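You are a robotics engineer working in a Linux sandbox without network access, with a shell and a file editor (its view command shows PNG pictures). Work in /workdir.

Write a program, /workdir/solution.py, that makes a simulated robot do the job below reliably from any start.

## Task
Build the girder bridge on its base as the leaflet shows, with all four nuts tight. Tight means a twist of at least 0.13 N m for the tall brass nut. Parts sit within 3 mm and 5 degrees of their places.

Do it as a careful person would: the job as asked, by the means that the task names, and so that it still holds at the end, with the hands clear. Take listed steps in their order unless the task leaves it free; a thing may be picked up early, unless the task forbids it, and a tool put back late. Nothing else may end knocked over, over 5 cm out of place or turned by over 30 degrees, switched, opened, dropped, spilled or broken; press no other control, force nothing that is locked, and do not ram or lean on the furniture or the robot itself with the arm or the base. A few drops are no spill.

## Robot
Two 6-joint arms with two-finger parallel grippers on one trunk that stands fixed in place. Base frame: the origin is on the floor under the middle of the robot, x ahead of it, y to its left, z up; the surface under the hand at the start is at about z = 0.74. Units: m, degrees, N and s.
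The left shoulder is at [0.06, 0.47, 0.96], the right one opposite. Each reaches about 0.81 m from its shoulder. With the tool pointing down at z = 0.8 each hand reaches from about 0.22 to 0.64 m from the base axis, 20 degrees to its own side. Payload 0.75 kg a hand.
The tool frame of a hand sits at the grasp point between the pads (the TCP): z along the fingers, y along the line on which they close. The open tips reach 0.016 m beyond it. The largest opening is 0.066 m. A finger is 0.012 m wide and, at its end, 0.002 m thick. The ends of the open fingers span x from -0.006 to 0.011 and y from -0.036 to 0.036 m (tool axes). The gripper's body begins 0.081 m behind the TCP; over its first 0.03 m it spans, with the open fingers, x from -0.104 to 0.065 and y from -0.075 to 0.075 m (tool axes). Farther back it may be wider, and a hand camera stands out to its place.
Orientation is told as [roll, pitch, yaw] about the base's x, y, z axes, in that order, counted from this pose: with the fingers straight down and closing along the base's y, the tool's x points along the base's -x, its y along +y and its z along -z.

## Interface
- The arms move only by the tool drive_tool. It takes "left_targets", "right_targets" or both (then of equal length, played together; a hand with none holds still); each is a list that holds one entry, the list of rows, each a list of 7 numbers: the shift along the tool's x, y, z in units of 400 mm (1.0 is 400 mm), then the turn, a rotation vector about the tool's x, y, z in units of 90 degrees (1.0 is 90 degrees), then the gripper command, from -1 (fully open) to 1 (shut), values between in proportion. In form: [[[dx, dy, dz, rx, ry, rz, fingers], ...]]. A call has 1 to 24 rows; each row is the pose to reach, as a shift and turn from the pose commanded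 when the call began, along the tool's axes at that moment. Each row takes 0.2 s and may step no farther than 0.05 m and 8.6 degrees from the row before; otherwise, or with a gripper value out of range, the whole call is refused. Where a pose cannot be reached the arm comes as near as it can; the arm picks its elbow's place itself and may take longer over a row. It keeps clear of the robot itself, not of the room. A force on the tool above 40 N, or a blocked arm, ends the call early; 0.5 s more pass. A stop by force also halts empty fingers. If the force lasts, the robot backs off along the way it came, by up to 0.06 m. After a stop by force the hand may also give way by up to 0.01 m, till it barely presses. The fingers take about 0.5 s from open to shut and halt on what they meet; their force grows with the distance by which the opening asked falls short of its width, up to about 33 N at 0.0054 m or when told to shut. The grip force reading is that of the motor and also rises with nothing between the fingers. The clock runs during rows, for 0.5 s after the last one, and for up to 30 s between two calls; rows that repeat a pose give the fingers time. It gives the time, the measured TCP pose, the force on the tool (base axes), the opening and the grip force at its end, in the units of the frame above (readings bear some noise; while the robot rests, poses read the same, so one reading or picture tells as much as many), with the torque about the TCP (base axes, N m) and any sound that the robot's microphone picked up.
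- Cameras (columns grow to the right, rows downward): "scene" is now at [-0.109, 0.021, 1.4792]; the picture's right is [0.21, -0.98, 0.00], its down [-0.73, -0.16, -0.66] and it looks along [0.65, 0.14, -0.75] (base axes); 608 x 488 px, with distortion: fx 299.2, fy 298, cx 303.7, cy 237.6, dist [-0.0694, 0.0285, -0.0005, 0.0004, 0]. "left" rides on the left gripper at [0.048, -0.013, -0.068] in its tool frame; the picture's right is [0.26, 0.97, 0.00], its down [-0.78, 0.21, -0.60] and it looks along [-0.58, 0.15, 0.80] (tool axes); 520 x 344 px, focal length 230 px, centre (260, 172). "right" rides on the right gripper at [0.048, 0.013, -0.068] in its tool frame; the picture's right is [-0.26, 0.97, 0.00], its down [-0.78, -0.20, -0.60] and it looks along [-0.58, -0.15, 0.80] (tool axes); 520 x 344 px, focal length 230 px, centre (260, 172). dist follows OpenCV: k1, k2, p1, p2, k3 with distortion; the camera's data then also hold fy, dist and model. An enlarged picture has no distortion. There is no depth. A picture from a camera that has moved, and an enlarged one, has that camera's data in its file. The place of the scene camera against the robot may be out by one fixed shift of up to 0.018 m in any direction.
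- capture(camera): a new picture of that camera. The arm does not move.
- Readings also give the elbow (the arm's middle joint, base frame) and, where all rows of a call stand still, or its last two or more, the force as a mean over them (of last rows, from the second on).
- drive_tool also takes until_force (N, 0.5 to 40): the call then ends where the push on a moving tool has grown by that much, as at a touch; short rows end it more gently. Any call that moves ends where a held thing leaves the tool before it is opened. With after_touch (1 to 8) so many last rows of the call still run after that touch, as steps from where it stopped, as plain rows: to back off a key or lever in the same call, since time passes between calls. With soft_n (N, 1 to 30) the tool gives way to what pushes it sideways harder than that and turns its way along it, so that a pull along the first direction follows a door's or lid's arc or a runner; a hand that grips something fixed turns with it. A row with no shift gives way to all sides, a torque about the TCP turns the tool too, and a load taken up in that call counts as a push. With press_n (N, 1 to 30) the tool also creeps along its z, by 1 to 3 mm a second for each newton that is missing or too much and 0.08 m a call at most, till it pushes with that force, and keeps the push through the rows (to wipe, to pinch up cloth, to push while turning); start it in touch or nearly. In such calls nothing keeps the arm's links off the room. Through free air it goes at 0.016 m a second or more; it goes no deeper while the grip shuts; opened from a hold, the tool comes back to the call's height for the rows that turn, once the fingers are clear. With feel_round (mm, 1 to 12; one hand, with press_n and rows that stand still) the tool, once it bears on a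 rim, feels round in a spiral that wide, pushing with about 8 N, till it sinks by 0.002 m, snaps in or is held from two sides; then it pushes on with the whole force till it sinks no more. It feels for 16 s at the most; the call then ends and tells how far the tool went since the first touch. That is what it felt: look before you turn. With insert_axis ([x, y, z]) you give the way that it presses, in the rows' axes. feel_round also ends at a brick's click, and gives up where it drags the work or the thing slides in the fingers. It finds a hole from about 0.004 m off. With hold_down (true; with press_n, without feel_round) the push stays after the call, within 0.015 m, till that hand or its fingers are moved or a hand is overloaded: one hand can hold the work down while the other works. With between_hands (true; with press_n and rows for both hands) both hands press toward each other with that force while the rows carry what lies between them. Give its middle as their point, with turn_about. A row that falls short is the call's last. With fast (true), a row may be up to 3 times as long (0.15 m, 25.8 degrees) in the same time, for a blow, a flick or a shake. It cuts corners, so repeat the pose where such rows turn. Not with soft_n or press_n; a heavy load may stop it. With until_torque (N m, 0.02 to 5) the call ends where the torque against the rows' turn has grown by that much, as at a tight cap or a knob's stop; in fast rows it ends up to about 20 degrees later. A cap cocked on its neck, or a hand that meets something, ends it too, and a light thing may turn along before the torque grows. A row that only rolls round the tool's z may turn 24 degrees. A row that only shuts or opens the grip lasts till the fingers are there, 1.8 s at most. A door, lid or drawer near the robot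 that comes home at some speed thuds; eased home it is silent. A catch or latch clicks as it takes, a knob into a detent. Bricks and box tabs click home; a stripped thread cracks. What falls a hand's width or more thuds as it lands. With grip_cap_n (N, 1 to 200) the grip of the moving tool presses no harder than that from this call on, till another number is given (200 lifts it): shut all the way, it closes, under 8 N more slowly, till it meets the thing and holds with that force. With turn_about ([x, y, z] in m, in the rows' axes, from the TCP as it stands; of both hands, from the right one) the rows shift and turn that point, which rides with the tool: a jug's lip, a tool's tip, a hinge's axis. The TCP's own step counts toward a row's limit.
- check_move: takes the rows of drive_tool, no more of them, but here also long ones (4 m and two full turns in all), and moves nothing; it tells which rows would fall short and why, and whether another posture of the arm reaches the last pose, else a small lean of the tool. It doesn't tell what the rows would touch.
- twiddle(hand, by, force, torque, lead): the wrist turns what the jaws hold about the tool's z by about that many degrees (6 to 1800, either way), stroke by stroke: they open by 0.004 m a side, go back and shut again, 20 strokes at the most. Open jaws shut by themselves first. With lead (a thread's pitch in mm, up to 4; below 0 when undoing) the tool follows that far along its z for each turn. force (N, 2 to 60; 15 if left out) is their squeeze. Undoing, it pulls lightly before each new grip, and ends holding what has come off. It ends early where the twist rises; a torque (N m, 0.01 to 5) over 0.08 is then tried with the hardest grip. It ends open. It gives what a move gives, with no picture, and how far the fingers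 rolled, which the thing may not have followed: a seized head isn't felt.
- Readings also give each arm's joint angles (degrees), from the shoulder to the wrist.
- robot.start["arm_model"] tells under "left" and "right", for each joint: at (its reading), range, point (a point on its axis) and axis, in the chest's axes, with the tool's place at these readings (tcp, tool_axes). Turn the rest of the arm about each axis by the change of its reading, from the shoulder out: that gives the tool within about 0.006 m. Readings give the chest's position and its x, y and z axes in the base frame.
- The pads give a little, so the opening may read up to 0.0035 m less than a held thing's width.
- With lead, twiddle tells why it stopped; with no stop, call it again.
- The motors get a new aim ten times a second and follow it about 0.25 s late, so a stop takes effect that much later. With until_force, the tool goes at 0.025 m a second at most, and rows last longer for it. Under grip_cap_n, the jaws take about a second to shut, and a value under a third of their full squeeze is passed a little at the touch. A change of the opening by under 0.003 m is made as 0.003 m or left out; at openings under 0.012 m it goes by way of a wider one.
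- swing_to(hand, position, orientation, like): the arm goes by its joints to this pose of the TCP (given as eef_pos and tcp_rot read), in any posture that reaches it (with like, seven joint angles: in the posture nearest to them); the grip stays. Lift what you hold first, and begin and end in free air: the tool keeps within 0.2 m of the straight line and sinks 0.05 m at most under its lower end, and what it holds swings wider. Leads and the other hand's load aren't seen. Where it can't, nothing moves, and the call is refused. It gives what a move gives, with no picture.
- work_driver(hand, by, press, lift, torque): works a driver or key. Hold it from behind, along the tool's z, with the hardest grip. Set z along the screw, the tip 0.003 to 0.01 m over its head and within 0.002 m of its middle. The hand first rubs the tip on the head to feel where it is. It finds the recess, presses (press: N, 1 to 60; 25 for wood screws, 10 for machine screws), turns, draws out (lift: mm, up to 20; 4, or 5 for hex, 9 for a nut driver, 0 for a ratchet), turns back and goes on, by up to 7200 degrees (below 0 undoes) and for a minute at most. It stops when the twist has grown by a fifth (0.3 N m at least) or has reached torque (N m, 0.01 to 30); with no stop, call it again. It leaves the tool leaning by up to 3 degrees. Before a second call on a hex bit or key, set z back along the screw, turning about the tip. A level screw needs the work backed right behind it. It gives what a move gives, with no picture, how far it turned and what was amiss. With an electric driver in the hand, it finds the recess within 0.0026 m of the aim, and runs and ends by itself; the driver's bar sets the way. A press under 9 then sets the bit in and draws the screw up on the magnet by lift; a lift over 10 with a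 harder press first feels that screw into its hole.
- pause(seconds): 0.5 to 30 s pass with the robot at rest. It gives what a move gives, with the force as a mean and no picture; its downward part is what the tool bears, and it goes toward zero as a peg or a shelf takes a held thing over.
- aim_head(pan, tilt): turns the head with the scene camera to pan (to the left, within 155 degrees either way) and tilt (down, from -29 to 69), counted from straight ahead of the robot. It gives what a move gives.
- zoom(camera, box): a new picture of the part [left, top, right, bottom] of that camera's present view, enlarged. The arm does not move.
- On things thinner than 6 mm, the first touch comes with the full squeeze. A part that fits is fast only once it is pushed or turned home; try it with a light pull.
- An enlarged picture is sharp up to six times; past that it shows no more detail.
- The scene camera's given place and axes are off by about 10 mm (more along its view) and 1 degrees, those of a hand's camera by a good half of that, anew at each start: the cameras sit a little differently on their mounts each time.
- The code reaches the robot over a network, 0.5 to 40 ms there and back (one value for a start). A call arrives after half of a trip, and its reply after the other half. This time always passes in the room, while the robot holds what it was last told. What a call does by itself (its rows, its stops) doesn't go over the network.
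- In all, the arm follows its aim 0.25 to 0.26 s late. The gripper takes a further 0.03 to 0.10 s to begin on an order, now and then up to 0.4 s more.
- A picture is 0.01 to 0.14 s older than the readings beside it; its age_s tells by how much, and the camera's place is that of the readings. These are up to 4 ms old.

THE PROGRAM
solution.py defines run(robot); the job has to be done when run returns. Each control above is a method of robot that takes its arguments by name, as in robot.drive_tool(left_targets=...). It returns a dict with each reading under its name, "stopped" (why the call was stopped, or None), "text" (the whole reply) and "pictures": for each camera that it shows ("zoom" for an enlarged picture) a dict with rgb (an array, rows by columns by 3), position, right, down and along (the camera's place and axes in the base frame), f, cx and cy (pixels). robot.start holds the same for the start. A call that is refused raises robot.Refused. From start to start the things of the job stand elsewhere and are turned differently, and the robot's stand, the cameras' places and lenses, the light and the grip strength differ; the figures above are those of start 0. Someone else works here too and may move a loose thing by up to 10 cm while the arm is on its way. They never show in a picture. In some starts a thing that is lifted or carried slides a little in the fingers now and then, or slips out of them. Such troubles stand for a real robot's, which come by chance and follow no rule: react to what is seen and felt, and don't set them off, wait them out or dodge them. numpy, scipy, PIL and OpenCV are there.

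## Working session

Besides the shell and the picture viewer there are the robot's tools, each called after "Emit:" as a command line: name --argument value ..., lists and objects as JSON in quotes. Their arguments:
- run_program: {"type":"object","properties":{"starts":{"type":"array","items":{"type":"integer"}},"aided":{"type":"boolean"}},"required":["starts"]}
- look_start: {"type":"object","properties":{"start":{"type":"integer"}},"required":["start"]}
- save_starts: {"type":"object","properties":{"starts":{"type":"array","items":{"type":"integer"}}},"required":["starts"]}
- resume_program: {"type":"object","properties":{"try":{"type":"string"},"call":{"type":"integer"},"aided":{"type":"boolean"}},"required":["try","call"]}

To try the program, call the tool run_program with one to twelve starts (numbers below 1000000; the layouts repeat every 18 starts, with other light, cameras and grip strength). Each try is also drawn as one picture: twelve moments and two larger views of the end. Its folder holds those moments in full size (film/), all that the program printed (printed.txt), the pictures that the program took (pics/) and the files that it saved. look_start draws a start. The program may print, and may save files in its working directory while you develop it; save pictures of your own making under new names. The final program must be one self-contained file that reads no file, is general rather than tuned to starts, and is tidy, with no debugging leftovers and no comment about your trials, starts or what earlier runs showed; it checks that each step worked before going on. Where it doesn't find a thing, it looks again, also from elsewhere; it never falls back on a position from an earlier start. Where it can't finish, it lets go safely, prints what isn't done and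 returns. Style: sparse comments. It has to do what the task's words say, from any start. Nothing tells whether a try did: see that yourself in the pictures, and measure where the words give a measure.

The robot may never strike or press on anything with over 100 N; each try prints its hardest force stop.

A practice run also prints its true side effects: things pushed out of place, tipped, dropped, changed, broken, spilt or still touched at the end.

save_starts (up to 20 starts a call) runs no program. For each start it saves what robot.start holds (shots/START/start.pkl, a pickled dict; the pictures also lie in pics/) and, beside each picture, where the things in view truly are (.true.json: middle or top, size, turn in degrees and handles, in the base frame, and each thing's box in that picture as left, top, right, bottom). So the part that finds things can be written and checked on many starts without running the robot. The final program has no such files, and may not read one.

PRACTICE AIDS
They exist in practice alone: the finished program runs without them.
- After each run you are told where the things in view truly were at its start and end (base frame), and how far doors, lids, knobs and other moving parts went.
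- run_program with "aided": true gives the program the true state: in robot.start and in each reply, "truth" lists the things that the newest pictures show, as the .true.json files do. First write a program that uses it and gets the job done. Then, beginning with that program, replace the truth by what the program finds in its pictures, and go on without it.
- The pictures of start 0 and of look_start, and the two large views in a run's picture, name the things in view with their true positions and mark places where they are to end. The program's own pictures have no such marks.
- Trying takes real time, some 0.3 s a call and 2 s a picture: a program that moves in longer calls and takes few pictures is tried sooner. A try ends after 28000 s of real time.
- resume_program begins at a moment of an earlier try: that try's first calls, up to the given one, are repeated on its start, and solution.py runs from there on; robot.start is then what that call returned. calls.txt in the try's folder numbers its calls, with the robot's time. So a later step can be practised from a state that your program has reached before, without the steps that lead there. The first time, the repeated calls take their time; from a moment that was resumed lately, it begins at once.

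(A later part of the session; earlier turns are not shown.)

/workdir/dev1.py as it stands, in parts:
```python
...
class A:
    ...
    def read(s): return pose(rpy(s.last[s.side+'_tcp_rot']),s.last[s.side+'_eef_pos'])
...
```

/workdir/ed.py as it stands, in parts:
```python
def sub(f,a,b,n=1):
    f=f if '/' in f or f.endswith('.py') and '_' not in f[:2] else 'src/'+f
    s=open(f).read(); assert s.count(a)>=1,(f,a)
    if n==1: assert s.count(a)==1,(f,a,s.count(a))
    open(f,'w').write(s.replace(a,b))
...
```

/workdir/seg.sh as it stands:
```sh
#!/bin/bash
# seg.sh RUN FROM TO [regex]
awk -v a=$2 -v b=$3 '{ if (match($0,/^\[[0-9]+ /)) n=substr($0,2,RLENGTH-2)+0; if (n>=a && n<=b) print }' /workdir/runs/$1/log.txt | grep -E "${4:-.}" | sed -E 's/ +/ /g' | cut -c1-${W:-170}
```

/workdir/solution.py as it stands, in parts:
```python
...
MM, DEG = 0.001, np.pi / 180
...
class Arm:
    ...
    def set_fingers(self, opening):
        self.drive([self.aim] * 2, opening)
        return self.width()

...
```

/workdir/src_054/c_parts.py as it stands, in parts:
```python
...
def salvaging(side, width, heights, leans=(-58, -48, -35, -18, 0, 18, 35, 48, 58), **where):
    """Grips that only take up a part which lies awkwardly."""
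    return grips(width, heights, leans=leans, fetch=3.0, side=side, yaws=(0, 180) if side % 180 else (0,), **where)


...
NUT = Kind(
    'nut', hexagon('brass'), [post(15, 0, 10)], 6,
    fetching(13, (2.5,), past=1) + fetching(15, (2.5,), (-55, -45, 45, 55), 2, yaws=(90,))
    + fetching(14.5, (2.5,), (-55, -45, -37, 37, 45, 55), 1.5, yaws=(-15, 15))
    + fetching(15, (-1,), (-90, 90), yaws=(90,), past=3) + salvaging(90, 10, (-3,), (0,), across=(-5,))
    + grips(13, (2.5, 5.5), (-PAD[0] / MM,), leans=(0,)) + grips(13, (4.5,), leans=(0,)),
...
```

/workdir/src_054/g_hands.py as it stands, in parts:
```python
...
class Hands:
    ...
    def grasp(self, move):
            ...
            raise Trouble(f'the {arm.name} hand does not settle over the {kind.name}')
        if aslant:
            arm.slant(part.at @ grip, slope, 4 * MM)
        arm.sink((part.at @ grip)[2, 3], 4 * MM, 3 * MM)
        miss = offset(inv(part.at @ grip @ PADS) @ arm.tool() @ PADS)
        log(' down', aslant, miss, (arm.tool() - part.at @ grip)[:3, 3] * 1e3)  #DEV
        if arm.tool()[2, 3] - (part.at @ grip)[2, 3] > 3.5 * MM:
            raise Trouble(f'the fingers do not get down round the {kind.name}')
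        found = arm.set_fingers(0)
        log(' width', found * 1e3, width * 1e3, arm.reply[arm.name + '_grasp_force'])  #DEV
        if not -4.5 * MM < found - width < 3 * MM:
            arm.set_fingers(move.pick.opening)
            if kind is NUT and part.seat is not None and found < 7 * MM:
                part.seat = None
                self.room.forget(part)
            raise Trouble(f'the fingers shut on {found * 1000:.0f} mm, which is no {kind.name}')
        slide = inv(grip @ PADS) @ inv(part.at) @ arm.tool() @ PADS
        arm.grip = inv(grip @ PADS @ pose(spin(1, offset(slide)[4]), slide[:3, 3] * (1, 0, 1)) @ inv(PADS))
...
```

```bash
cd /workdir && cp solution_054.py solution.py; for s in 104 105; do W=75 ./seg.sh 055_start$s 30 9999 'TEST|LAY|TROUBLE|!!|width|first|inspect| down [FT]' | sed -E 's/^\[[^]]*\] ?//; s/hand.*//' | tr '\n' ' ' | sed 's/TEST/\nTEST/g; s/LAY/\nLAY/g' | cut -c1-230; echo; done
```

```text
TEST upright deep 0 two 0 down False [-0.7 -2.2 -0.6 0.2 -0.3 -0.2] [-2.2 -0.7 0. ] width 12.00 14.50 33.40 inspect 16 0.98 95.50 [ 1.7 0. 1.4 -1.9 -1.2 2.8]  
TEST upright deep 1 two 0 down False [-0.4 -0. -0.9 0.1 -0.2 0.2] [-0.4 -0.9 0.4] width 12.00 14.50 32.50 inspect 16 0.98 90.00 [ 3.7 0.1 2.3 -3.1 0.2 0.7]  
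TEST upright deep 0 two 1 down False [-0.8 -0.4 -1. -0.1 -0.3 -0. ] [-0.7 -1.1 0.2] first 12.80 3.00 width 12.00 14.50 29.70 inspect 0 0.96 95.50 [ 1.7 -0.1 0.7 -1. 0.4 1.5]  
TEST upright deep 1 two 1 down False [ 2. -2.5 -0.2 0. 0.2 -0.5] [-2.5 -1.5 -1.2] first 13.00 3.40 width 12.10 14.50 27.80 inspect 16 1.00 64.50 [-2.7 -0.3 2.3 1.4 -0.5 1.5]  
TEST upright deep 0 two 0 down False [-0.9 -0.7 0.1 0.2 -0.1 -0. ] [-0.8 -0.2 -0.7] width 13.70 15.00 32.20 inspect 0 0.98 104.50 [-0.2 -0.1 -0.5 0. 0.1 -0. ]  
TEST upright deep 1 two 0 down False [-2.1 -0.8 -0.8 0.1 -0.4 -0.1] [-1.6 -1.4 -0.8] width 13.70 15.00 33.00 inspect 0 1.00 104.50 [ 0.7 -0.1 0.4 0. 0.4 -0.1]  
TEST upright deep 0 two 1 down False [-1.3 -0.6 -0.2 -0.1 -0.5 0.4] [-1. -0.6 -0.7] first 14.20 8.80 width 13.70 15.00 33.30 inspect 0 1.00 106.00 [ 0.4 -0.1 0.6 0.3 0.3 -0.1]  
TEST upright deep 1 two 1 down False [-1.2 0. -1.1 0.2 -0.4 -0.1] [-0.6 -1.4 0.1] first 14.30 9.60 width 13.70 15.00 32.70 inspect 0 0.98 101.50 [-0.1 -0.1 -0.3 -0.1 0.2 0.7]  
TEST upright deep 0 two 0 down False [-0.7 -1. -1.2 0.1 -0.3 0. ] [-1.3 -1. 0.5] width 0.00 14.50 25.50 TROUBLE the fingers shut on 0 mm, which is no nut 
TEST upright deep 1 two 0 down False [ 2.9 -1. 0.1 0.1 0.3 -0.2] [-2.1 -0.6 -2.1] width 13.20 14.50 32.60 inspect 16 0.98 58.50 [-0.8 0. 0.2 4.8 -1.7 7. ]  
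TEST upright deep 0 two 1 down False [ 1.2 -1.6 -1.3 0.3 -0. 0.2] [-2.1 -1.2 0.1] first 13.00 2.70 width 12.10 14.50 28.80 inspect 0 1.00 72.00 [-0.9 -0.3 0.4 2.2 -0.4 2.3]  
TEST upright deep 1 two 1 down False [ 0.7 0.4 -1.1 0.1 0.2 0.6] [-0.9 -0.8 0.3] first 13.90 6.40 width 12.00 14.50 32.50 inspect 16 0.93 81.00 [-2.6 -0. 1.3 -2.3 3.5 -1. ]  
LAY down False [ 2.1 0.2 -0.1 -0.2 0.1 -0.2] [-0.8 -1.3 -1.4] width 12.00 13.00 33.00 inspect 0 1.00 86.50 [-0. -0.2 0.4 -0.3 -0.2 0.2]  
TEST lying deep False two False 0.00 TROUBLE the nut is not where it was 
LAY down False [-0.6 -1.3 -0.2 0.2 -0.1 0.5] [-1.1 -0.8 -0.3] width 12.00 13.00 33.10 inspect 0 1.00 73.50 [ 0.2 -0.2 0.1 -0.6 0.3 0.1]  
TEST lying deep True two False 0.00 down False [ 0.5 -0.3 0.2 0. 0.1 0. ] [ 0.5 -0.3 -0.2] width 13.80 15.00 32.90 inspect 0 1.00 108.50 [-0.1 -0.3 0. 0.2 -0.1 0.2]  
TEST lying deep True two True 0.00 down False [ 0.4 0.5 -0.5 -0.4 -0.1 -0.3] [-0.1 -0.6 0.5] first 14.40 9.30 width 13.80 15.00 31.60 inspect 0 0.88 106.50 [-0.1 -0.4 0.1 0.9 -0.1 0.5]  
TEST lying deep False two False -0.00 down False [ 0. 2. 0.9 -0.7 0.1 -0.4] [-1.6 -0.9 -0.9] width 13.80 15.00 32.60 inspect 0 1.00 104.00 [ 0.2 -0.2 -0.3 0.5 -0.1 0.6]  
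TEST lying deep True two False 0.00 down False [ 1. -2.1 0. 0.2 -0.1 0.1] [2.3 0.1 0. ] width 13.80 15.00 33.20 inspect 0 1.00 110.50 [ 0.3 -0.2 -0.2 -0.4 -0.1 0.4]  
TEST lying deep True two True -0.00 down False [ 0.8 -0.8 0.7 -0.2 0. -0.2] [ 1.1 -0.3 -0.7] first 14.40 9.90 width 13.90 15.00 30.40 inspect 0 1.00 113.00 [-0.2 -0.3 0.1 0.6 -0.1 0.5]  
TEST lying deep False two False 0.00 down False [ 0.2 1. 0.1 -0.6 0. -0.2] [-0.7 -0.6 -0.1] width 13.80 15.00 33.10 inspect 0 0.88 103.00 [-0.1 -0.3 -0.2 0.7 -0. 0.4]  
TEST lying deep True two False -0.00 down False [ 0.7 1. 0. -0.3 -0. 0.2] [-0.4 -1. -0. ] width 13.80 15.00 33.10 inspect 0 1.00 107.50 [-0.3 -0.3 -0.2 0.2 -0.1 0.3]  
TEST lying deep True two True 0.00 down False [ 0. -0.7 0.7 0. -0.2 -0.1] [ 0.7 0.3 -0.7] first 14.40 9.60 width 13.90 15.00 31.70 inspect 0 1.00 117.00 [-0. -0.3 0.3 0.3 0.1 0.5]  


TEST upright deep 0 two 0 down False [ 0.9 -0.8 0.1 0.2 -0.1 0.4] [-0.7 0.8 0.6] width 11.80 14.50 33.00 inspect 0 0.96 82.50 [ 1.8 -0.2 1.6 0.7 -0.2 -1.4]  
TEST upright deep 1 two 0 down False [ 0.9 -1.6 0.3 -0. 0.1 -0. ] [-1.8 0.5 0.4] width 13.30 14.50 32.80 inspect 16 0.88 85.50 [-0.2 0.5 -0.7 -9.2 0.9 8.9]  
TEST upright deep 0 two 1 down False [-0.1 -1.1 0.2 0.3 0.1 0.3] [-1. -0.2 -0.3] first 12.90 2.30 width 11.80 14.50 30.40 inspect 0 0.93 87.00 [ 2.2 -0.2 1. 1. 0.5 -1.6]  
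TEST upright deep 1 two 1 down False [ 0.2 -0.7 -0.6 -0.1 -0. 0.3] [-0.7 -0.3 0.5] first 14.10 5.50 width 12.90 14.50 31.70 inspect 16 0.92 82.00 [ 0.2 -0.5 -0.2 8.6 0.3 -8.6]  
TEST upright deep 0 two 0 down False [ 0.8 -1.1 -0.4 -0.1 -0.1 -0.1] [-0.8 0.7 0.8] width 13.70 15.00 33.50 inspect 0 0.96 101.50 [ 0.3 -0.1 0. 0.1 0.5 0.1]  !! drive_tool stopped in row 6 (right  TROUBLE the nut has slipped out o
TEST upright deep 1 two 0 TROUBLE min() iterable argument is empty 
TEST upright deep 0 two 1 TROUBLE the nut is not where it was 
TEST upright deep 1 two 1 TROUBLE min() iterable argument is empty 
TEST upright deep 0 two 0 TROUBLE min() iterable argument is empty 
TEST upright deep 1 two 0 TROUBLE min() iterable argument is empty 
TEST upright deep 0 two 1 TROUBLE min() iterable argument is empty 
TEST upright deep 1 two 1 TROUBLE min() iterable argument is empty 
TEST lying deep False two False 0.00 TROUBLE the nut is not where it was 
LAY TROUBLE the nut is not where it was 
LAY down False [-0.7 -1.2 -0. 0.3 0.2 -0.1] [-1.2 -0.3 -0.5] first 12.90 2.70 width 12.20 13.00 27.90 inspect 16 0.94 64.00 [ 0.3 0.2 -0.4 -3.7 3.4 -3.1]  
TEST lying deep True two True 0.00 TROUBLE the nut is not where it was 
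LAY TROUBLE min() iterable argument is empty 
LAY TROUBLE min() iterable argument is empty 
LAY TROUBLE min() iterable argument is empty 
LAY TROUBLE min() iterable argument is empty 
LAY TROUBLE min() iterable argument is empty 
LAY TROUBLE min() iterable argument is empty 
```

```bash
cd /workdir && for s in 104 105; do W=120 ./seg.sh 055_start$s 30 9999 | grep -v 'unmoved\|survey' | grep -B4 -A2 'TROUBLE the nut is not' | grep -v 'set down\|put away\|inspect' | head -24; echo; done; grep -n "vague" src/d_room.py | cut -c1-220; sed -n '/def forget/,/^$/p' src/d_room.py; sed -n '/def find_parts/,/def find_trace/p' src/d_room.py | head -40
```

```text
[307 404s o184] locate nut 0.62 [ 0.1 4.4 1.6 0. 0.1 -2.4]
[316 407s o184] found nut 1.55 [ 372.6 -153. 746.5] 0.00
[316 407s o184] TEST lying deep False two False 0.00
[319 416s o187] locate nut 0.46 [ -2. 0.8 -2.4 -0. 0.1 -12.6]
[319 416s o187] TROUBLE the nut is not where it was
[328 420s o187] trace nut [ 365.7 -154.9 760. ] 377
[328 420s o187] LAY

[147 181s o73] TEST upright deep 1 two 0
[147 181s o73] TROUBLE min() iterable argument is empty
[155 181s o73] TEST upright deep 0 two 1
[158 192s o76] locate nut 0.33 [ -0.6 -0.4 -1.1 -0.1 -0. -38.9]
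[158 192s o76] TROUBLE the nut is not where it was
[167 196s o76] found nut 1.44 [ 536.3 -418.5 746.5] 0.00
[167 196s o76] TEST upright deep 1 two 1
--
[199 196s o76] TEST upright deep 1 two 1
[199 196s o76] TROUBLE min() iterable argument is empty
[207 196s o76] TEST lying deep False two False 0.00
[210 215s o79] locate nut 0.55 [ 1.5 -3.2 -5.8 -0.1 -0. -14.7]
[210 215s o79] TROUBLE the nut is not where it was
[219 218s o79] trace nut [ 525.5 -406.4 760. ] 298
[219 218s o79] LAY
[223 227s o82] locate nut 0.55 [ 12.8 -7.7 -14. -11.5 7.3 2.6]
[223 227s o82] TROUBLE the nut is not where it was
[232 230s o82] LAY
[235 241s o85] locate nut 0.98 [ -0.1 -1.1 0.5 0.2 -0.1 -12.8]
--
[255 276s o110] locate nut 0.47 [ 6. -0.8 -2.3 -0. 0.1 -0.6]
[264 280s o110] found nut 1.39 [363.7 -41.5 746.5] 0.00
[264 280s o110] TEST lying deep True two True 0.00
[267 290s o113] locate nut 0.58 [ 3.3 0.4 -4.2 0.1 -0.1 6.7]

12:    a `vague` one has turned up in a new place and wants a closer look.
15:    def __init__(self, kind, at, near=None, seat=None, perched=False, vague=False):
16:        self.kind, self.at, self.seat, self.near, self.perched, self.vague = kind, at, seat, near, perched, vague
176:            part.vague = fallen
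214:            part = Part(kind, pose(p=spot - kind.shape.middle), perched=True, vague=True)
    def forget(self, part):
        if part in self.loose():
            self.parts.remove(part)
            self.phantoms.append(part)

    def find_parts(self, pic, cam, kind, count, fallen=False):
        """Adds up to `count` loose parts of a kind that the picture shows and the room does not list yet."""
        tried, found = {}, []
        while len(found) < count:
            known = self.covered(pic, cam)
            mask = np.uint8(pic.likeness(kind.colour) > 0.5) & (1 - cv2.dilate(known, np.ones((3, 3))))
            _, _, stats, middles = cv2.connectedComponentsWithStats(cv2.morphologyEx(mask, cv2.MORPH_CLOSE, np.ones((3, 3))))
            blobs = {tuple(stat): middle for stat, middle in zip(stats[1:], middles[1:]) if stat[4] >= 20}
            for stat in blobs.keys() - tried.keys():
                offers = [self.try_blob(pic, cam, kind, rest, blobs[stat], stat[4], known) for rest in kind.rests[:None if fallen else 1]]
                most = max(1, *(merit for _, _, merit in offers))
                tried[stat] = max(offers, key=lambda offer: offer[0] + offer[2] / most)[:2]
            score, part = max((tried[stat] for stat in blobs), key=lambda offer: offer[0], default=(0, None))
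            if score < 1.25:
                break
            log(' found', kind.name, score, part.at[:3, 3] * 1e3, part.at[2, 2]) if fallen else 0  #DEV
            part.vague = fallen
            found.append(part)
            self.parts.append(part)
            tried = {stat: offer for stat, offer in tried.items() if offer[0] < 0.5}
        return found

    def try_blob(self, pic, cam, kind, rest, middle, area, known):
        """How well a patch of colour passes for a part that rests in this way; that part; and its count of edges."""
        shape, upright = kind.shape, rest[2, 2] > 0.9
        x, y, _ = pic.ground(cam, middle, TABLE + apply(rest, shape.middle)[2])
        if np.hypot(*(self.base.at[:2, 3] - (x, y))) > 0.62 or not np.all((AREA[0] < (x, y)) & ((x, y) < AREA[1])):
            return 0, None, 0
        step = 2 * np.pi if kind.round and upright else min(15 * DEG, 5 * MM / shape.radius)
        guesses = flat(x, y, self.support((x, y)), np.arange(0, 2 * np.pi / (len(kind.turns) if upright else 1), step))
        if not 0.2 < area / max((paint(pic, cam, [(shape, guesses[0] @ rest)])[0] == kind.colour).sum(), 1) < 4:
            return 0, None, 0
        score, at = match(pic, cam, [(shape, rest)], guesses, known, 0.006 + 0.4 * shape.radius)
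        if score < 0.35:
            return 0, None, 0
        poses, _, seen, merit = fit([(pic, [cam])], {0: (shape, ['part', rest])}, self.screens(), {'part': at}, {'part': ON_TABLE}, (5, 3, 2, 1.5))
        x, y, _ = poses['part'][:3, 3]
        part = Part(kind, flat(x, y, self.support((x, y)), heading(poses['part'])) @ rest)
        core = apply(part.at, kind.blocks[0, :3] + np.outer((-0.8, 0, 0.8), kind.blocks[0, 3:6] * (1, 0, 0)))
        if self.gap(np.c_[core, np.zeros(3)], clutter=False) < MM:
```

```bash
cd /workdir && python - <<'E'
from ed import *
sub('src/c_parts.py','(-55, -45, 45, 55), 2, yaws=(90,))','(-55, -45, 45, 55), 2, yaws=(90,), past=1)')
sub('src/c_parts.py','1.5, yaws=(-15, 15))','1.5, yaws=(-15, 15), past=2)')
sub('src/c_parts.py','yaws=(90,), past=3) + salvaging(90, 10','yaws=(90,), past=4) + salvaging(90, 10')
sub('src/g_hands.py','''        found = arm.set_fingers(0)
''','''        if kind is NUT and width > 14 * MM:  # a sudden squeeze on its corners can shoot it out
            arm.set_fingers(12.5 * MM)
        found = arm.set_fingers(0)
''')
E
./final.sh; REAL=047 timeout 500 python t33.py 73 74 77 79 80 81 82 85 88 89 > v/after.txt 2>&1; sed 's/.*ti[~lr-][^ ]* nu/nu/' v/after.txt | cut -c1-200; cp solution.py solution_056.py; rm -rf src_056; cp -r src src_056; diff solution_054.py solution.py | grep -c '^>'
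```

```text
  2375  17156 132751 solution.py
nur0 nur0 nu~r0 nul0 nu~r-30 nul0 PUSH(70,6) PUSH(6,-70) PUSH(35,3) PUSH(3,-35) 15s
nur0 nur0 nu~r-15 nul0(5) nu~r-15 nul0(6) PUSH(70,5) PUSH(35,2) 59s
nur0 nur0 nu~r0 nul0 nu~r0 nul0 PUSH(70,0) PUSH(0,-20) 20s
nur0 nur0 nu~r-45 nur0 nu~r-30 nur0 PUSH(70,-1) PUSH(70,-1) PUSH(1,70) 26s
nur0 nur0 nu~r-37 nul0 nu~r-37 nul0 PUSH(70,-0) 14s
nur0 nur0 nu~r-45 nur0 nu~r-45 nul0 PUSH(68,16) PUSH(70,8) 20s
nur0 nur0 nu~r-30 nul0(7) nu~l-45 nul0 PUSH(70,0) PUSH(70,0) PUSH(-0,50) 14s
nur0 nur0 nu~r0 nul0 nu~r-37 nul0 PUSH(70,-1) 13s
nur0 nu~l-45 nul0 nu~r-30 nur0 nu~r-30 nu~l-30 nul0 PUSH(69,-14) PUSH(70,-7) PUSH(35,0) 20s
nur0 nur0 nu~r-37 nul0 nu~r0 nul0 PUSH(70,-0) PUSH(-0,-50) PUSH(35,-0) 13s
5
```

```bash
cd /workdir && cmp solution.py solution_056.py && wc solution.py && python -c "import ast;ast.parse(open('solution.py').read())" && ls
```

```text
  2375  17156 132751 solution.py
__pycache__
bridge.py
build.sh
cal.pkl
calx.pkl
dev.py
dev0.py
dev1.py
drop.py
dropper.py
e1.py
e10.py
e2.py
e3.py
e4.py
e5.py
e6.py
e7.py
e8.py
e9.py
ed.py
far.py
far2.py
final.sh
first.py
full.py
geo.py
geofit.pkl
geofit2.pkl
kin.py
last.py
lay.py
lg.sh
mc.py
mont.py
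nutx.py
off.py
pics
pv.py
quick.py
runs
seg.sh
shots
solution.py
solution_046.py
solution_048.py
solution_054.py
solution_056.py
src
src_034
src_038
src_041
src_045
src_046
src_047
src_048
src_054
src_056
start0
sv.py
t1.py
t10.py
t11.py
t12.py
t13.py
t14.py
t15.py
t16.py
t17.py
t18.py
t19.py
t2.py
t20.py
t21.py
t22.py
t23.py
t24.py
t25.py
t26.py
t27.py
t28.py
t29.py
t3.py
t30.py
t31.py
t32.py
t33.py
t34.py
t35.py
t4.py
t41.py
t42.py
t43.py
t44.py
t45.py
t46.py
t47.py
t48.py
t49.py
t5.py
t50.py
t51.py
t52.py
t53.py
t54.py
t55.py
t6.py
t60.py
t61.py
t7.py
t8.py
t9.py
v
vis.py
```

Emit:
run_program --starts '[108,109,111,115,118,124]'

```text
start 108: the program ran to its end; ended at 2687 s after 2075 calls; force stops 0; side effects: none; picture: runs/056_start108/film.png
truly, at the start (base frame, m): bridge base middle [0.528, -0.025, 0.798], turned -90.0 degrees; cream pier middle [0.651, 0.213, 0.758], turned 172.0 degrees; cream pier middle [0.695, 0.276, 0.758], turned -94.0 degrees; cream pier middle [0.559, 0.312, 0.758], turned -140.0 degrees; cream pier middle [0.624, 0.13, 0.758], turned 175.0 degrees; green cross girder middle [0.527, 0.168, 0.75], turned 3.0 degrees; green cross girder middle [0.368, 0.154, 0.75], turned -14.0 degrees; blue bridge deck middle [0.413, -0.025, 0.746], turned -90.0 degrees; red side truss middle [0.352, -0.072, 0.77], turned 83.0 degrees; red side truss middle [0.284, 0.038, 0.77], turned 91.0 degrees; yellow top tie middle [0.3, 0.303, 0.746], turned -102.0 degrees; yellow top tie middle [0.406, 0.326, 0.746], turned -105.0 degrees; yellow top tie middle [0.744, 0.364, 0.746], turned 18.0 degrees; yellow top tie middle [0.351, 0.269, 0.746], turned -88.0 degrees; tall brass nut middle [0.476, -0.239, 0.745],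 turned 135.0 degrees; tall brass nut middle [0.542, -0.232, 0.745], turned -141.0 degrees
truly, at the end (base frame, m): bridge base middle [0.526, -0.025, 0.798], turned -90.0 degrees; cream pier middle [0.489, -0.127, 0.774], turned -175.0 degrees; cream pier middle [0.563, 0.077, 0.774], turned -139.0 degrees; cream pier middle [0.487, 0.076, 0.774], turned -154.0 degrees; cream pier middle [0.565, -0.126, 0.774], turned -161.0 degrees; green cross girder middle [0.526, -0.127, 0.792], turned -180.0 degrees; green cross girder middle [0.525, 0.076, 0.792], turned 0.0 degrees; blue bridge deck middle [0.525, -0.025, 0.799], turned -90.0 degrees; red side truss middle [0.564, -0.025, 0.824], turned -90.0 degrees; red side truss middle [0.488, -0.026, 0.824], turned 90.0 degrees; yellow top tie middle [0.525, 0.008, 0.851], turned 0.0 degrees; yellow top tie middle [0.526, -0.059, 0.851], turned -180.0 degrees; yellow top tie middle [0.527, -0.126, 0.851], turned -180.0 degrees; yellow top tie middle [0.525, 0.076, 0.851], turned 0.0 degrees; tall brass nut middle [0.488, -0.127, 0.852], turned 170.0 degrees; cross screwdriver middle [0.413, 0.42, 0.755], turned 0.0 degrees
Setback: the girder is not where it was.
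Setback: the right arm was stopped: out of reach.
The bridge is built and its four nuts are tight.

start 109: the program ran to its end; ended at 2663 s after 2100 calls; force stops 0; side effects: none; picture: runs/056_start109/film.png
truly, at the start (base frame, m): bridge base middle [0.543, -0.115, 0.798], turned -85.0 degrees; cream pier middle [0.573, 0.189, 0.758], turned -136.0 degrees; cream pier middle [0.627, 0.18, 0.758], turned -126.0 degrees; cream pier middle [0.63, 0.082, 0.758], turned -1.0 degrees; cream pier middle [0.665, 0.285, 0.758], turned 13.0 degrees; green cross girder middle [0.553, 0.096, 0.75], turned -144.0 degrees; green cross girder middle [0.397, 0.104, 0.75], turned 5.0 degrees; blue bridge deck middle [0.418, -0.07, 0.746], turned -88.0 degrees; red side truss middle [0.338, -0.086, 0.77], turned -90.0 degrees; red side truss middle [0.292, -0.135, 0.77], turned -92.0 degrees; yellow top tie middle [0.384, 0.287, 0.746], turned -43.0 degrees; yellow top tie middle [0.476, 0.195, 0.746], turned 152.0 degrees; yellow top tie middle [0.277, 0.286, 0.746], turned 102.0 degrees; yellow top tie middle [0.507, 0.293, 0.746], turned 44.0 degrees; tall brass nut middle [0.506, -0.341, 0.745], turned -105.0 degrees; tall brass nut middle [0.65, -0.357, 0.745], turned -58.0 degrees
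truly, at the end (base frame, m): bridge base middle [0.55, -0.117, 0.798], turned -79.0 degrees; cream pier middle [0.607, -0.21, 0.774], turned -84.0 degrees; cream pier middle [0.494, -0.024, 0.774], turned -137.0 degrees; cream pier middle [0.569, -0.01, 0.774], turned -24.0 degrees; cream pier middle [0.532, -0.224, 0.774], turned 46.0 degrees; green cross girder middle [0.569, -0.217, 0.792], turned -169.0 degrees; green cross girder middle [0.531, -0.017, 0.792], turned 11.0 degrees; blue bridge deck middle [0.55, -0.116, 0.799], turned -79.0 degrees; red side truss middle [0.588, -0.11, 0.824], turned -79.0 degrees; red side truss middle [0.513, -0.124, 0.824], turned -79.0 degrees; yellow top tie middle [0.544, -0.084, 0.851], turned 11.0 degrees; yellow top tie middle [0.531, -0.018, 0.851], turned -169.0 degrees; yellow top tie middle [0.556, -0.15, 0.851], turned 11.0 degrees; yellow top tie middle [0.569, -0.216, 0.851], turned 11.0 degrees; tall brass nut middle [0.606, -0.21, 0.852], turned -1.0 degrees; tall brass nut middle [0.531, -0.224, 0.852], turned 177.0 degrees
Setback: the pier is not where it was.
The bridge is built and its four nuts are tight.

start 111: the program ran to its end; ended at 2353 s after 1907 calls; force stops 0; side effects: none; picture: runs/056_start111/film.png
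truly, at the start (base frame, m): bridge base middle [0.519, -0.295, 0.798], turned -88.0 degrees; cream pier middle [0.312, 0.099, 0.758], turned -18.0 degrees; cream pier middle [0.515, 0.086, 0.758], turned -169.0 degrees; cream pier middle [0.685, 0.135, 0.758], turned 159.0 degrees; cream pier middle [0.536, -0.043, 0.758], turned -101.0 degrees; green cross girder middle [0.565, -0.099, 0.75], turned -173.0 degrees; green cross girder middle [0.604, 0.057, 0.75], turned -3.0 degrees; blue bridge deck middle [0.413, -0.275, 0.746], turned -90.0 degrees; red side truss middle [0.356, -0.275, 0.77], turned -87.0 degrees; red side truss middle [0.318, -0.253, 0.77], turned -91.0 degrees; yellow top tie middle [0.307, -0.062, 0.746], turned -89.0 degrees; yellow top tie middle [0.41, -0.094, 0.746], turned -159.0 degrees; yellow top tie middle [0.395, 0.098, 0.746], turned -13.0 degrees; yellow top tie middle [0.433, -0.002, 0.746], turned -83.0 degrees; tall brass nut middle [0.633, -0.364, 0.745], turned 18.0 degrees; tall brass nut middle [0.656, -0.228, 0.745], turned -15.0 degrees
truly, at the end (base frame, m): bridge base middle [0.508, -0.293, 0.798], turned -88.0 degrees; cream pier middle [0.466, -0.193, 0.774], turned -58.0 degrees; cream pier middle [0.474, -0.396, 0.774], turned -98.0 degrees; green cross girder middle [0.512, -0.395, 0.792], turned 2.0 degrees; green cross girder middle [0.504, -0.192, 0.792], turned -178.0 degrees; blue bridge deck middle [0.507, -0.293, 0.799], turned -88.0 degrees; red side truss middle [0.546, -0.292, 0.824], turned -88.0 degrees; red side truss middle [0.47, -0.295, 0.824], turned -88.0 degrees; yellow top tie middle [0.509, -0.327, 0.851], turned -178.0 degrees; yellow top tie middle [0.512, -0.395, 0.851], turned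 -178.0 degrees; yellow top tie middle [0.504, -0.192, 0.851], turned -178.0 degrees; yellow top tie middle [0.507, -0.259, 0.851], turned -178.0 degrees; tall brass nut middle [0.466, -0.193, 0.852], turned -8.0 degrees; tall brass nut middle [0.474, -0.396, 0.852], turned 176.0 degrees; tall brass nut middle [0.55, -0.393, 0.852], turned -126.0 degrees; tall brass nut middle [0.542, -0.19, 0.852], turned 112.0 degrees
The bridge is built and its four nuts are tight.

start 115: the program ran to its end; ended at 2833 s after 2185 calls; force stops 0; side effects: none; picture: runs/056_start115/film.png
truly, at the start (base frame, m): bridge base middle [0.565, -0.08, 0.798], turned -90.0 degrees; cream pier middle [0.664, -0.043, 0.758], turned 57.0 degrees; cream pier middle [0.355, 0.037, 0.758], turned -165.0 degrees; cream pier middle [0.668, 0.219, 0.758], turned -24.0 degrees; cream pier middle [0.598, 0.27, 0.758], turned 62.0 degrees; green cross girder middle [0.569, 0.123, 0.75], turned -127.0 degrees; green cross girder middle [0.706, 0.314, 0.75], turned -91.0 degrees; blue bridge deck middle [0.453, -0.174, 0.746], turned -92.0 degrees; red side truss middle [0.387, -0.148, 0.77], turned -88.0 degrees; red side truss middle [0.334, -0.117, 0.77], turned -85.0 degrees; yellow top tie middle [0.34, 0.151, 0.746], turned 97.0 degrees; yellow top tie middle [0.472, 0.22, 0.746], turned -77.0 degrees; yellow top tie middle [0.387, 0.259, 0.746], turned 158.0 degrees; yellow top tie middle [0.438, 0.025, 0.746], turned 19.0 degrees; tall brass nut middle [0.654, -0.101, 0.745], turned -144.0 degrees; tall brass nut middle [0.594, -0.25, 0.745], turned 69.0 degrees
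truly, at the end (base frame, m): bridge base middle [0.556, -0.087, 0.798], turned -89.0 degrees; cream pier middle [0.521, -0.19, 0.774], turned 166.0 degrees; cream pier middle [0.516, 0.013, 0.774], turned -44.0 degrees; cream pier middle [0.592, 0.015, 0.774], turned -67.0 degrees; green cross girder middle [0.558, -0.188, 0.792], turned -179.0 degrees; green cross girder middle [0.553, 0.015, 0.792], turned 1.0 degrees; blue bridge deck middle [0.555, -0.086, 0.799], turned 91.0 degrees; red side truss middle [0.594, -0.086, 0.824], turned -89.0 degrees; red side truss middle [0.518, -0.088, 0.824], turned -89.0 degrees; yellow top tie middle [0.557, -0.121, 0.851], turned 2.0 degrees; yellow top tie middle [0.554, 0.014, 0.851], turned 1.0 degrees; yellow top tie middle [0.555, -0.053, 0.851], turned 2.0 degrees; yellow top tie middle [0.559, -0.188, 0.851], turned 1.0 degrees; tall brass nut middle [0.592, 0.015, 0.852], turned -10.0 degrees; tall brass nut middle [0.596, -0.188, 0.852], turned 174.0 degrees; tall brass nut middle [0.516, 0.013, 0.852], turned -130.0 degrees
Setback: the pier is not where it was.
The bridge is built and its four nuts are tight.

start 118: the program ran to its end; ended at 2599 s after 2042 calls; force stops 0; side effects: none; picture: runs/056_start118/film.png
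truly, at the start (base frame, m): bridge base middle [0.564, 0.068, 0.798], turned -90.0 degrees; cream pier middle [0.475, 0.398, 0.758], turned 22.0 degrees; cream pier middle [0.659, 0.269, 0.758], turned -59.0 degrees; cream pier middle [0.607, 0.345, 0.758], turned 18.0 degrees; cream pier middle [0.431, 0.333, 0.758], turned -2.0 degrees; green cross girder middle [0.77, 0.315, 0.75], turned 149.0 degrees; green cross girder middle [0.434, 0.234, 0.75], turned -163.0 degrees; blue bridge deck middle [0.463, 0.025, 0.746], turned -90.0 degrees; red side truss middle [0.388, -0.029, 0.77], turned -91.0 degrees; red side truss middle [0.321, 0.065, 0.77], turned 81.0 degrees; yellow top tie middle [0.356, 0.315, 0.746], turned -90.0 degrees; yellow top tie middle [0.315, 0.303, 0.746], turned -82.0 degrees; yellow top tie middle [0.373, 0.414, 0.746], turned -16.0 degrees; yellow top tie middle [0.534, 0.311, 0.746], turned -77.0 degrees; tall brass nut middle [0.67, 0.131, 0.745], turned -53.0 degrees; tall brass nut middle [0.643, -0.098, 0.745], turned -61.0 degrees
truly, at the end (base frame, m): bridge base middle [0.56, 0.06, 0.798], turned -92.0 degrees; cream pier middle [0.596, -0.042, 0.774], turned 66.0 degrees; cream pier middle [0.52, -0.04, 0.774], turned -70.0 degrees; cream pier middle [0.526, 0.163, 0.774], turned -12.0 degrees; green cross girder middle [0.557, -0.042, 0.792], turned 178.0 degrees; green cross girder middle [0.563, 0.162, 0.792], turned 178.0 degrees; blue bridge deck middle [0.56, 0.06, 0.799], turned -92.0 degrees; red side truss middle [0.523, 0.061, 0.824], turned -92.0 degrees; red side truss middle [0.598, 0.059, 0.824], turned -92.0 degrees; yellow top tie middle [0.562, 0.093, 0.851], turned -2.0 degrees; yellow top tie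 middle [0.557, -0.042, 0.851], turned -2.0 degrees; yellow top tie middle [0.56, 0.026, 0.851], turned 178.0 degrees; yellow top tie middle [0.563, 0.162, 0.851], turned -2.0 degrees; tall brass nut middle [0.519, -0.04, 0.852], turned -70.0 degrees; tall brass nut middle [0.595, -0.042, 0.852], turned -131.0 degrees; cross screwdriver middle [0.463, 0.47, 0.755], turned 0.0 degrees
Setback: the tie is not where it was.
The bridge is built and its four nuts are tight.

start 124: the program ran to its end; ended at 2691 s after 2096 calls; force stops 0; side effects: none; picture: runs/056_start124/film.png
truly, at the start (base frame, m): bridge base middle [0.578, 0.025, 0.798], turned -90.0 degrees; cream pier middle [0.546, 0.403, 0.758], turned -104.0 degrees; cream pier middle [0.473, 0.42, 0.758], turned -112.0 degrees; cream pier middle [0.68, 0.337, 0.758], turned 21.0 degrees; cream pier middle [0.339, 0.164, 0.758], turned 21.0 degrees; green cross girder middle [0.602, 0.247, 0.75], turned -42.0 degrees; green cross girder middle [0.764, 0.313, 0.75], turned -126.0 degrees; blue bridge deck middle [0.459, 0.105, 0.746], turned -96.0 degrees; red side truss middle [0.393, 0.017, 0.77], turned -92.0 degrees; red side truss middle [0.344, -0.002, 0.77], turned -85.0 degrees; yellow top tie middle [0.347, 0.248, 0.746], turned 81.0 degrees; yellow top tie middle [0.414, 0.323, 0.746], turned -104.0 degrees; yellow top tie middle [0.502, 0.358, 0.746], turned 4.0 degrees; yellow top tie middle [0.526, 0.236, 0.746], turned -88.0 degrees; tall brass nut middle [0.635, -0.173, 0.745], turned -145.0 degrees; tall brass nut middle [0.689, 0.134, 0.745], turned 158.0 degrees
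truly, at the end (base frame, m): bridge base middle [0.563, 0.038, 0.798], turned -89.0 degrees; cream pier middle [0.523, 0.139, 0.774], turned -135.0 degrees; cream pier middle [0.599, 0.14, 0.774], turned -18.0 degrees; cream pier middle [0.526, -0.064, 0.774], turned 9.0 degrees; green cross girder middle [0.561, 0.14, 0.792], turned 1.0 degrees; green cross girder middle [0.564, -0.063, 0.792], turned -179.0 degrees; blue bridge deck middle [0.562, 0.039, 0.799], turned -89.0 degrees; red side truss middle [0.601, 0.039, 0.824], turned -89.0 degrees; red side truss middle [0.524, 0.037, 0.824], turned -89.0 degrees; yellow top tie middle [0.562, 0.072, 0.851], turned -179.0 degrees; yellow top tie middle [0.564, -0.063, 0.851], turned 1.0 degrees; yellow top tie middle [0.561, 0.14, 0.851], turned 1.0 degrees; yellow top tie middle [0.563, 0.005, 0.851], turned 1.0 degrees; tall brass nut middle [0.523, 0.139, 0.852], turned 178.0 degrees; tall brass nut middle [0.599, 0.14, 0.852], turned 116.0 degrees; tall brass nut middle [0.602, -0.063, 0.852], turned 118.0 degrees
The bridge is built and its four nuts are tight.
```

```bash
cd /workdir && cat last.py && python last.py 056
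```

```text
import sys,glob,cv2,numpy as np,os
ims=[]
def yellow(i):
    h=cv2.cvtColor(i,cv2.COLOR_BGR2HSV); return ((h[...,1]>140)&(h[...,2]>60)).sum()
for d in sorted(glob.glob(f'runs/{sys.argv[1]}_start*'),key=lambda d:int(d.split('start')[1])):
    if len(sys.argv)>2 and d.split('start')[1] not in sys.argv[2:]: continue
    fs=sorted(glob.glob(d+'/pics/*_zoom.png'),key=lambda f:-int(os.path.basename(f).split('_')[0]))[:44]
    c=[i for i in map(cv2.imread,fs)]
    c=[i for i,j in zip(c[1:],c) if i.shape[1]>600 and j.shape[1]<600]
    im=cv2.resize(min(c,key=lambda i:(i.max(2)<60).sum()),(608,488))
    cv2.putText(im,d.split('_')[1],(5,25),0,0.8,(0,0,255),2); ims.append(im)
n=min(3,len(ims))
while len(ims)%n: ims.append(0*ims[0])
cv2.imwrite('v/last.png',np.vstack([np.hstack(ims[k:k+n]) for k in range(0,len(ims),n)]))
```

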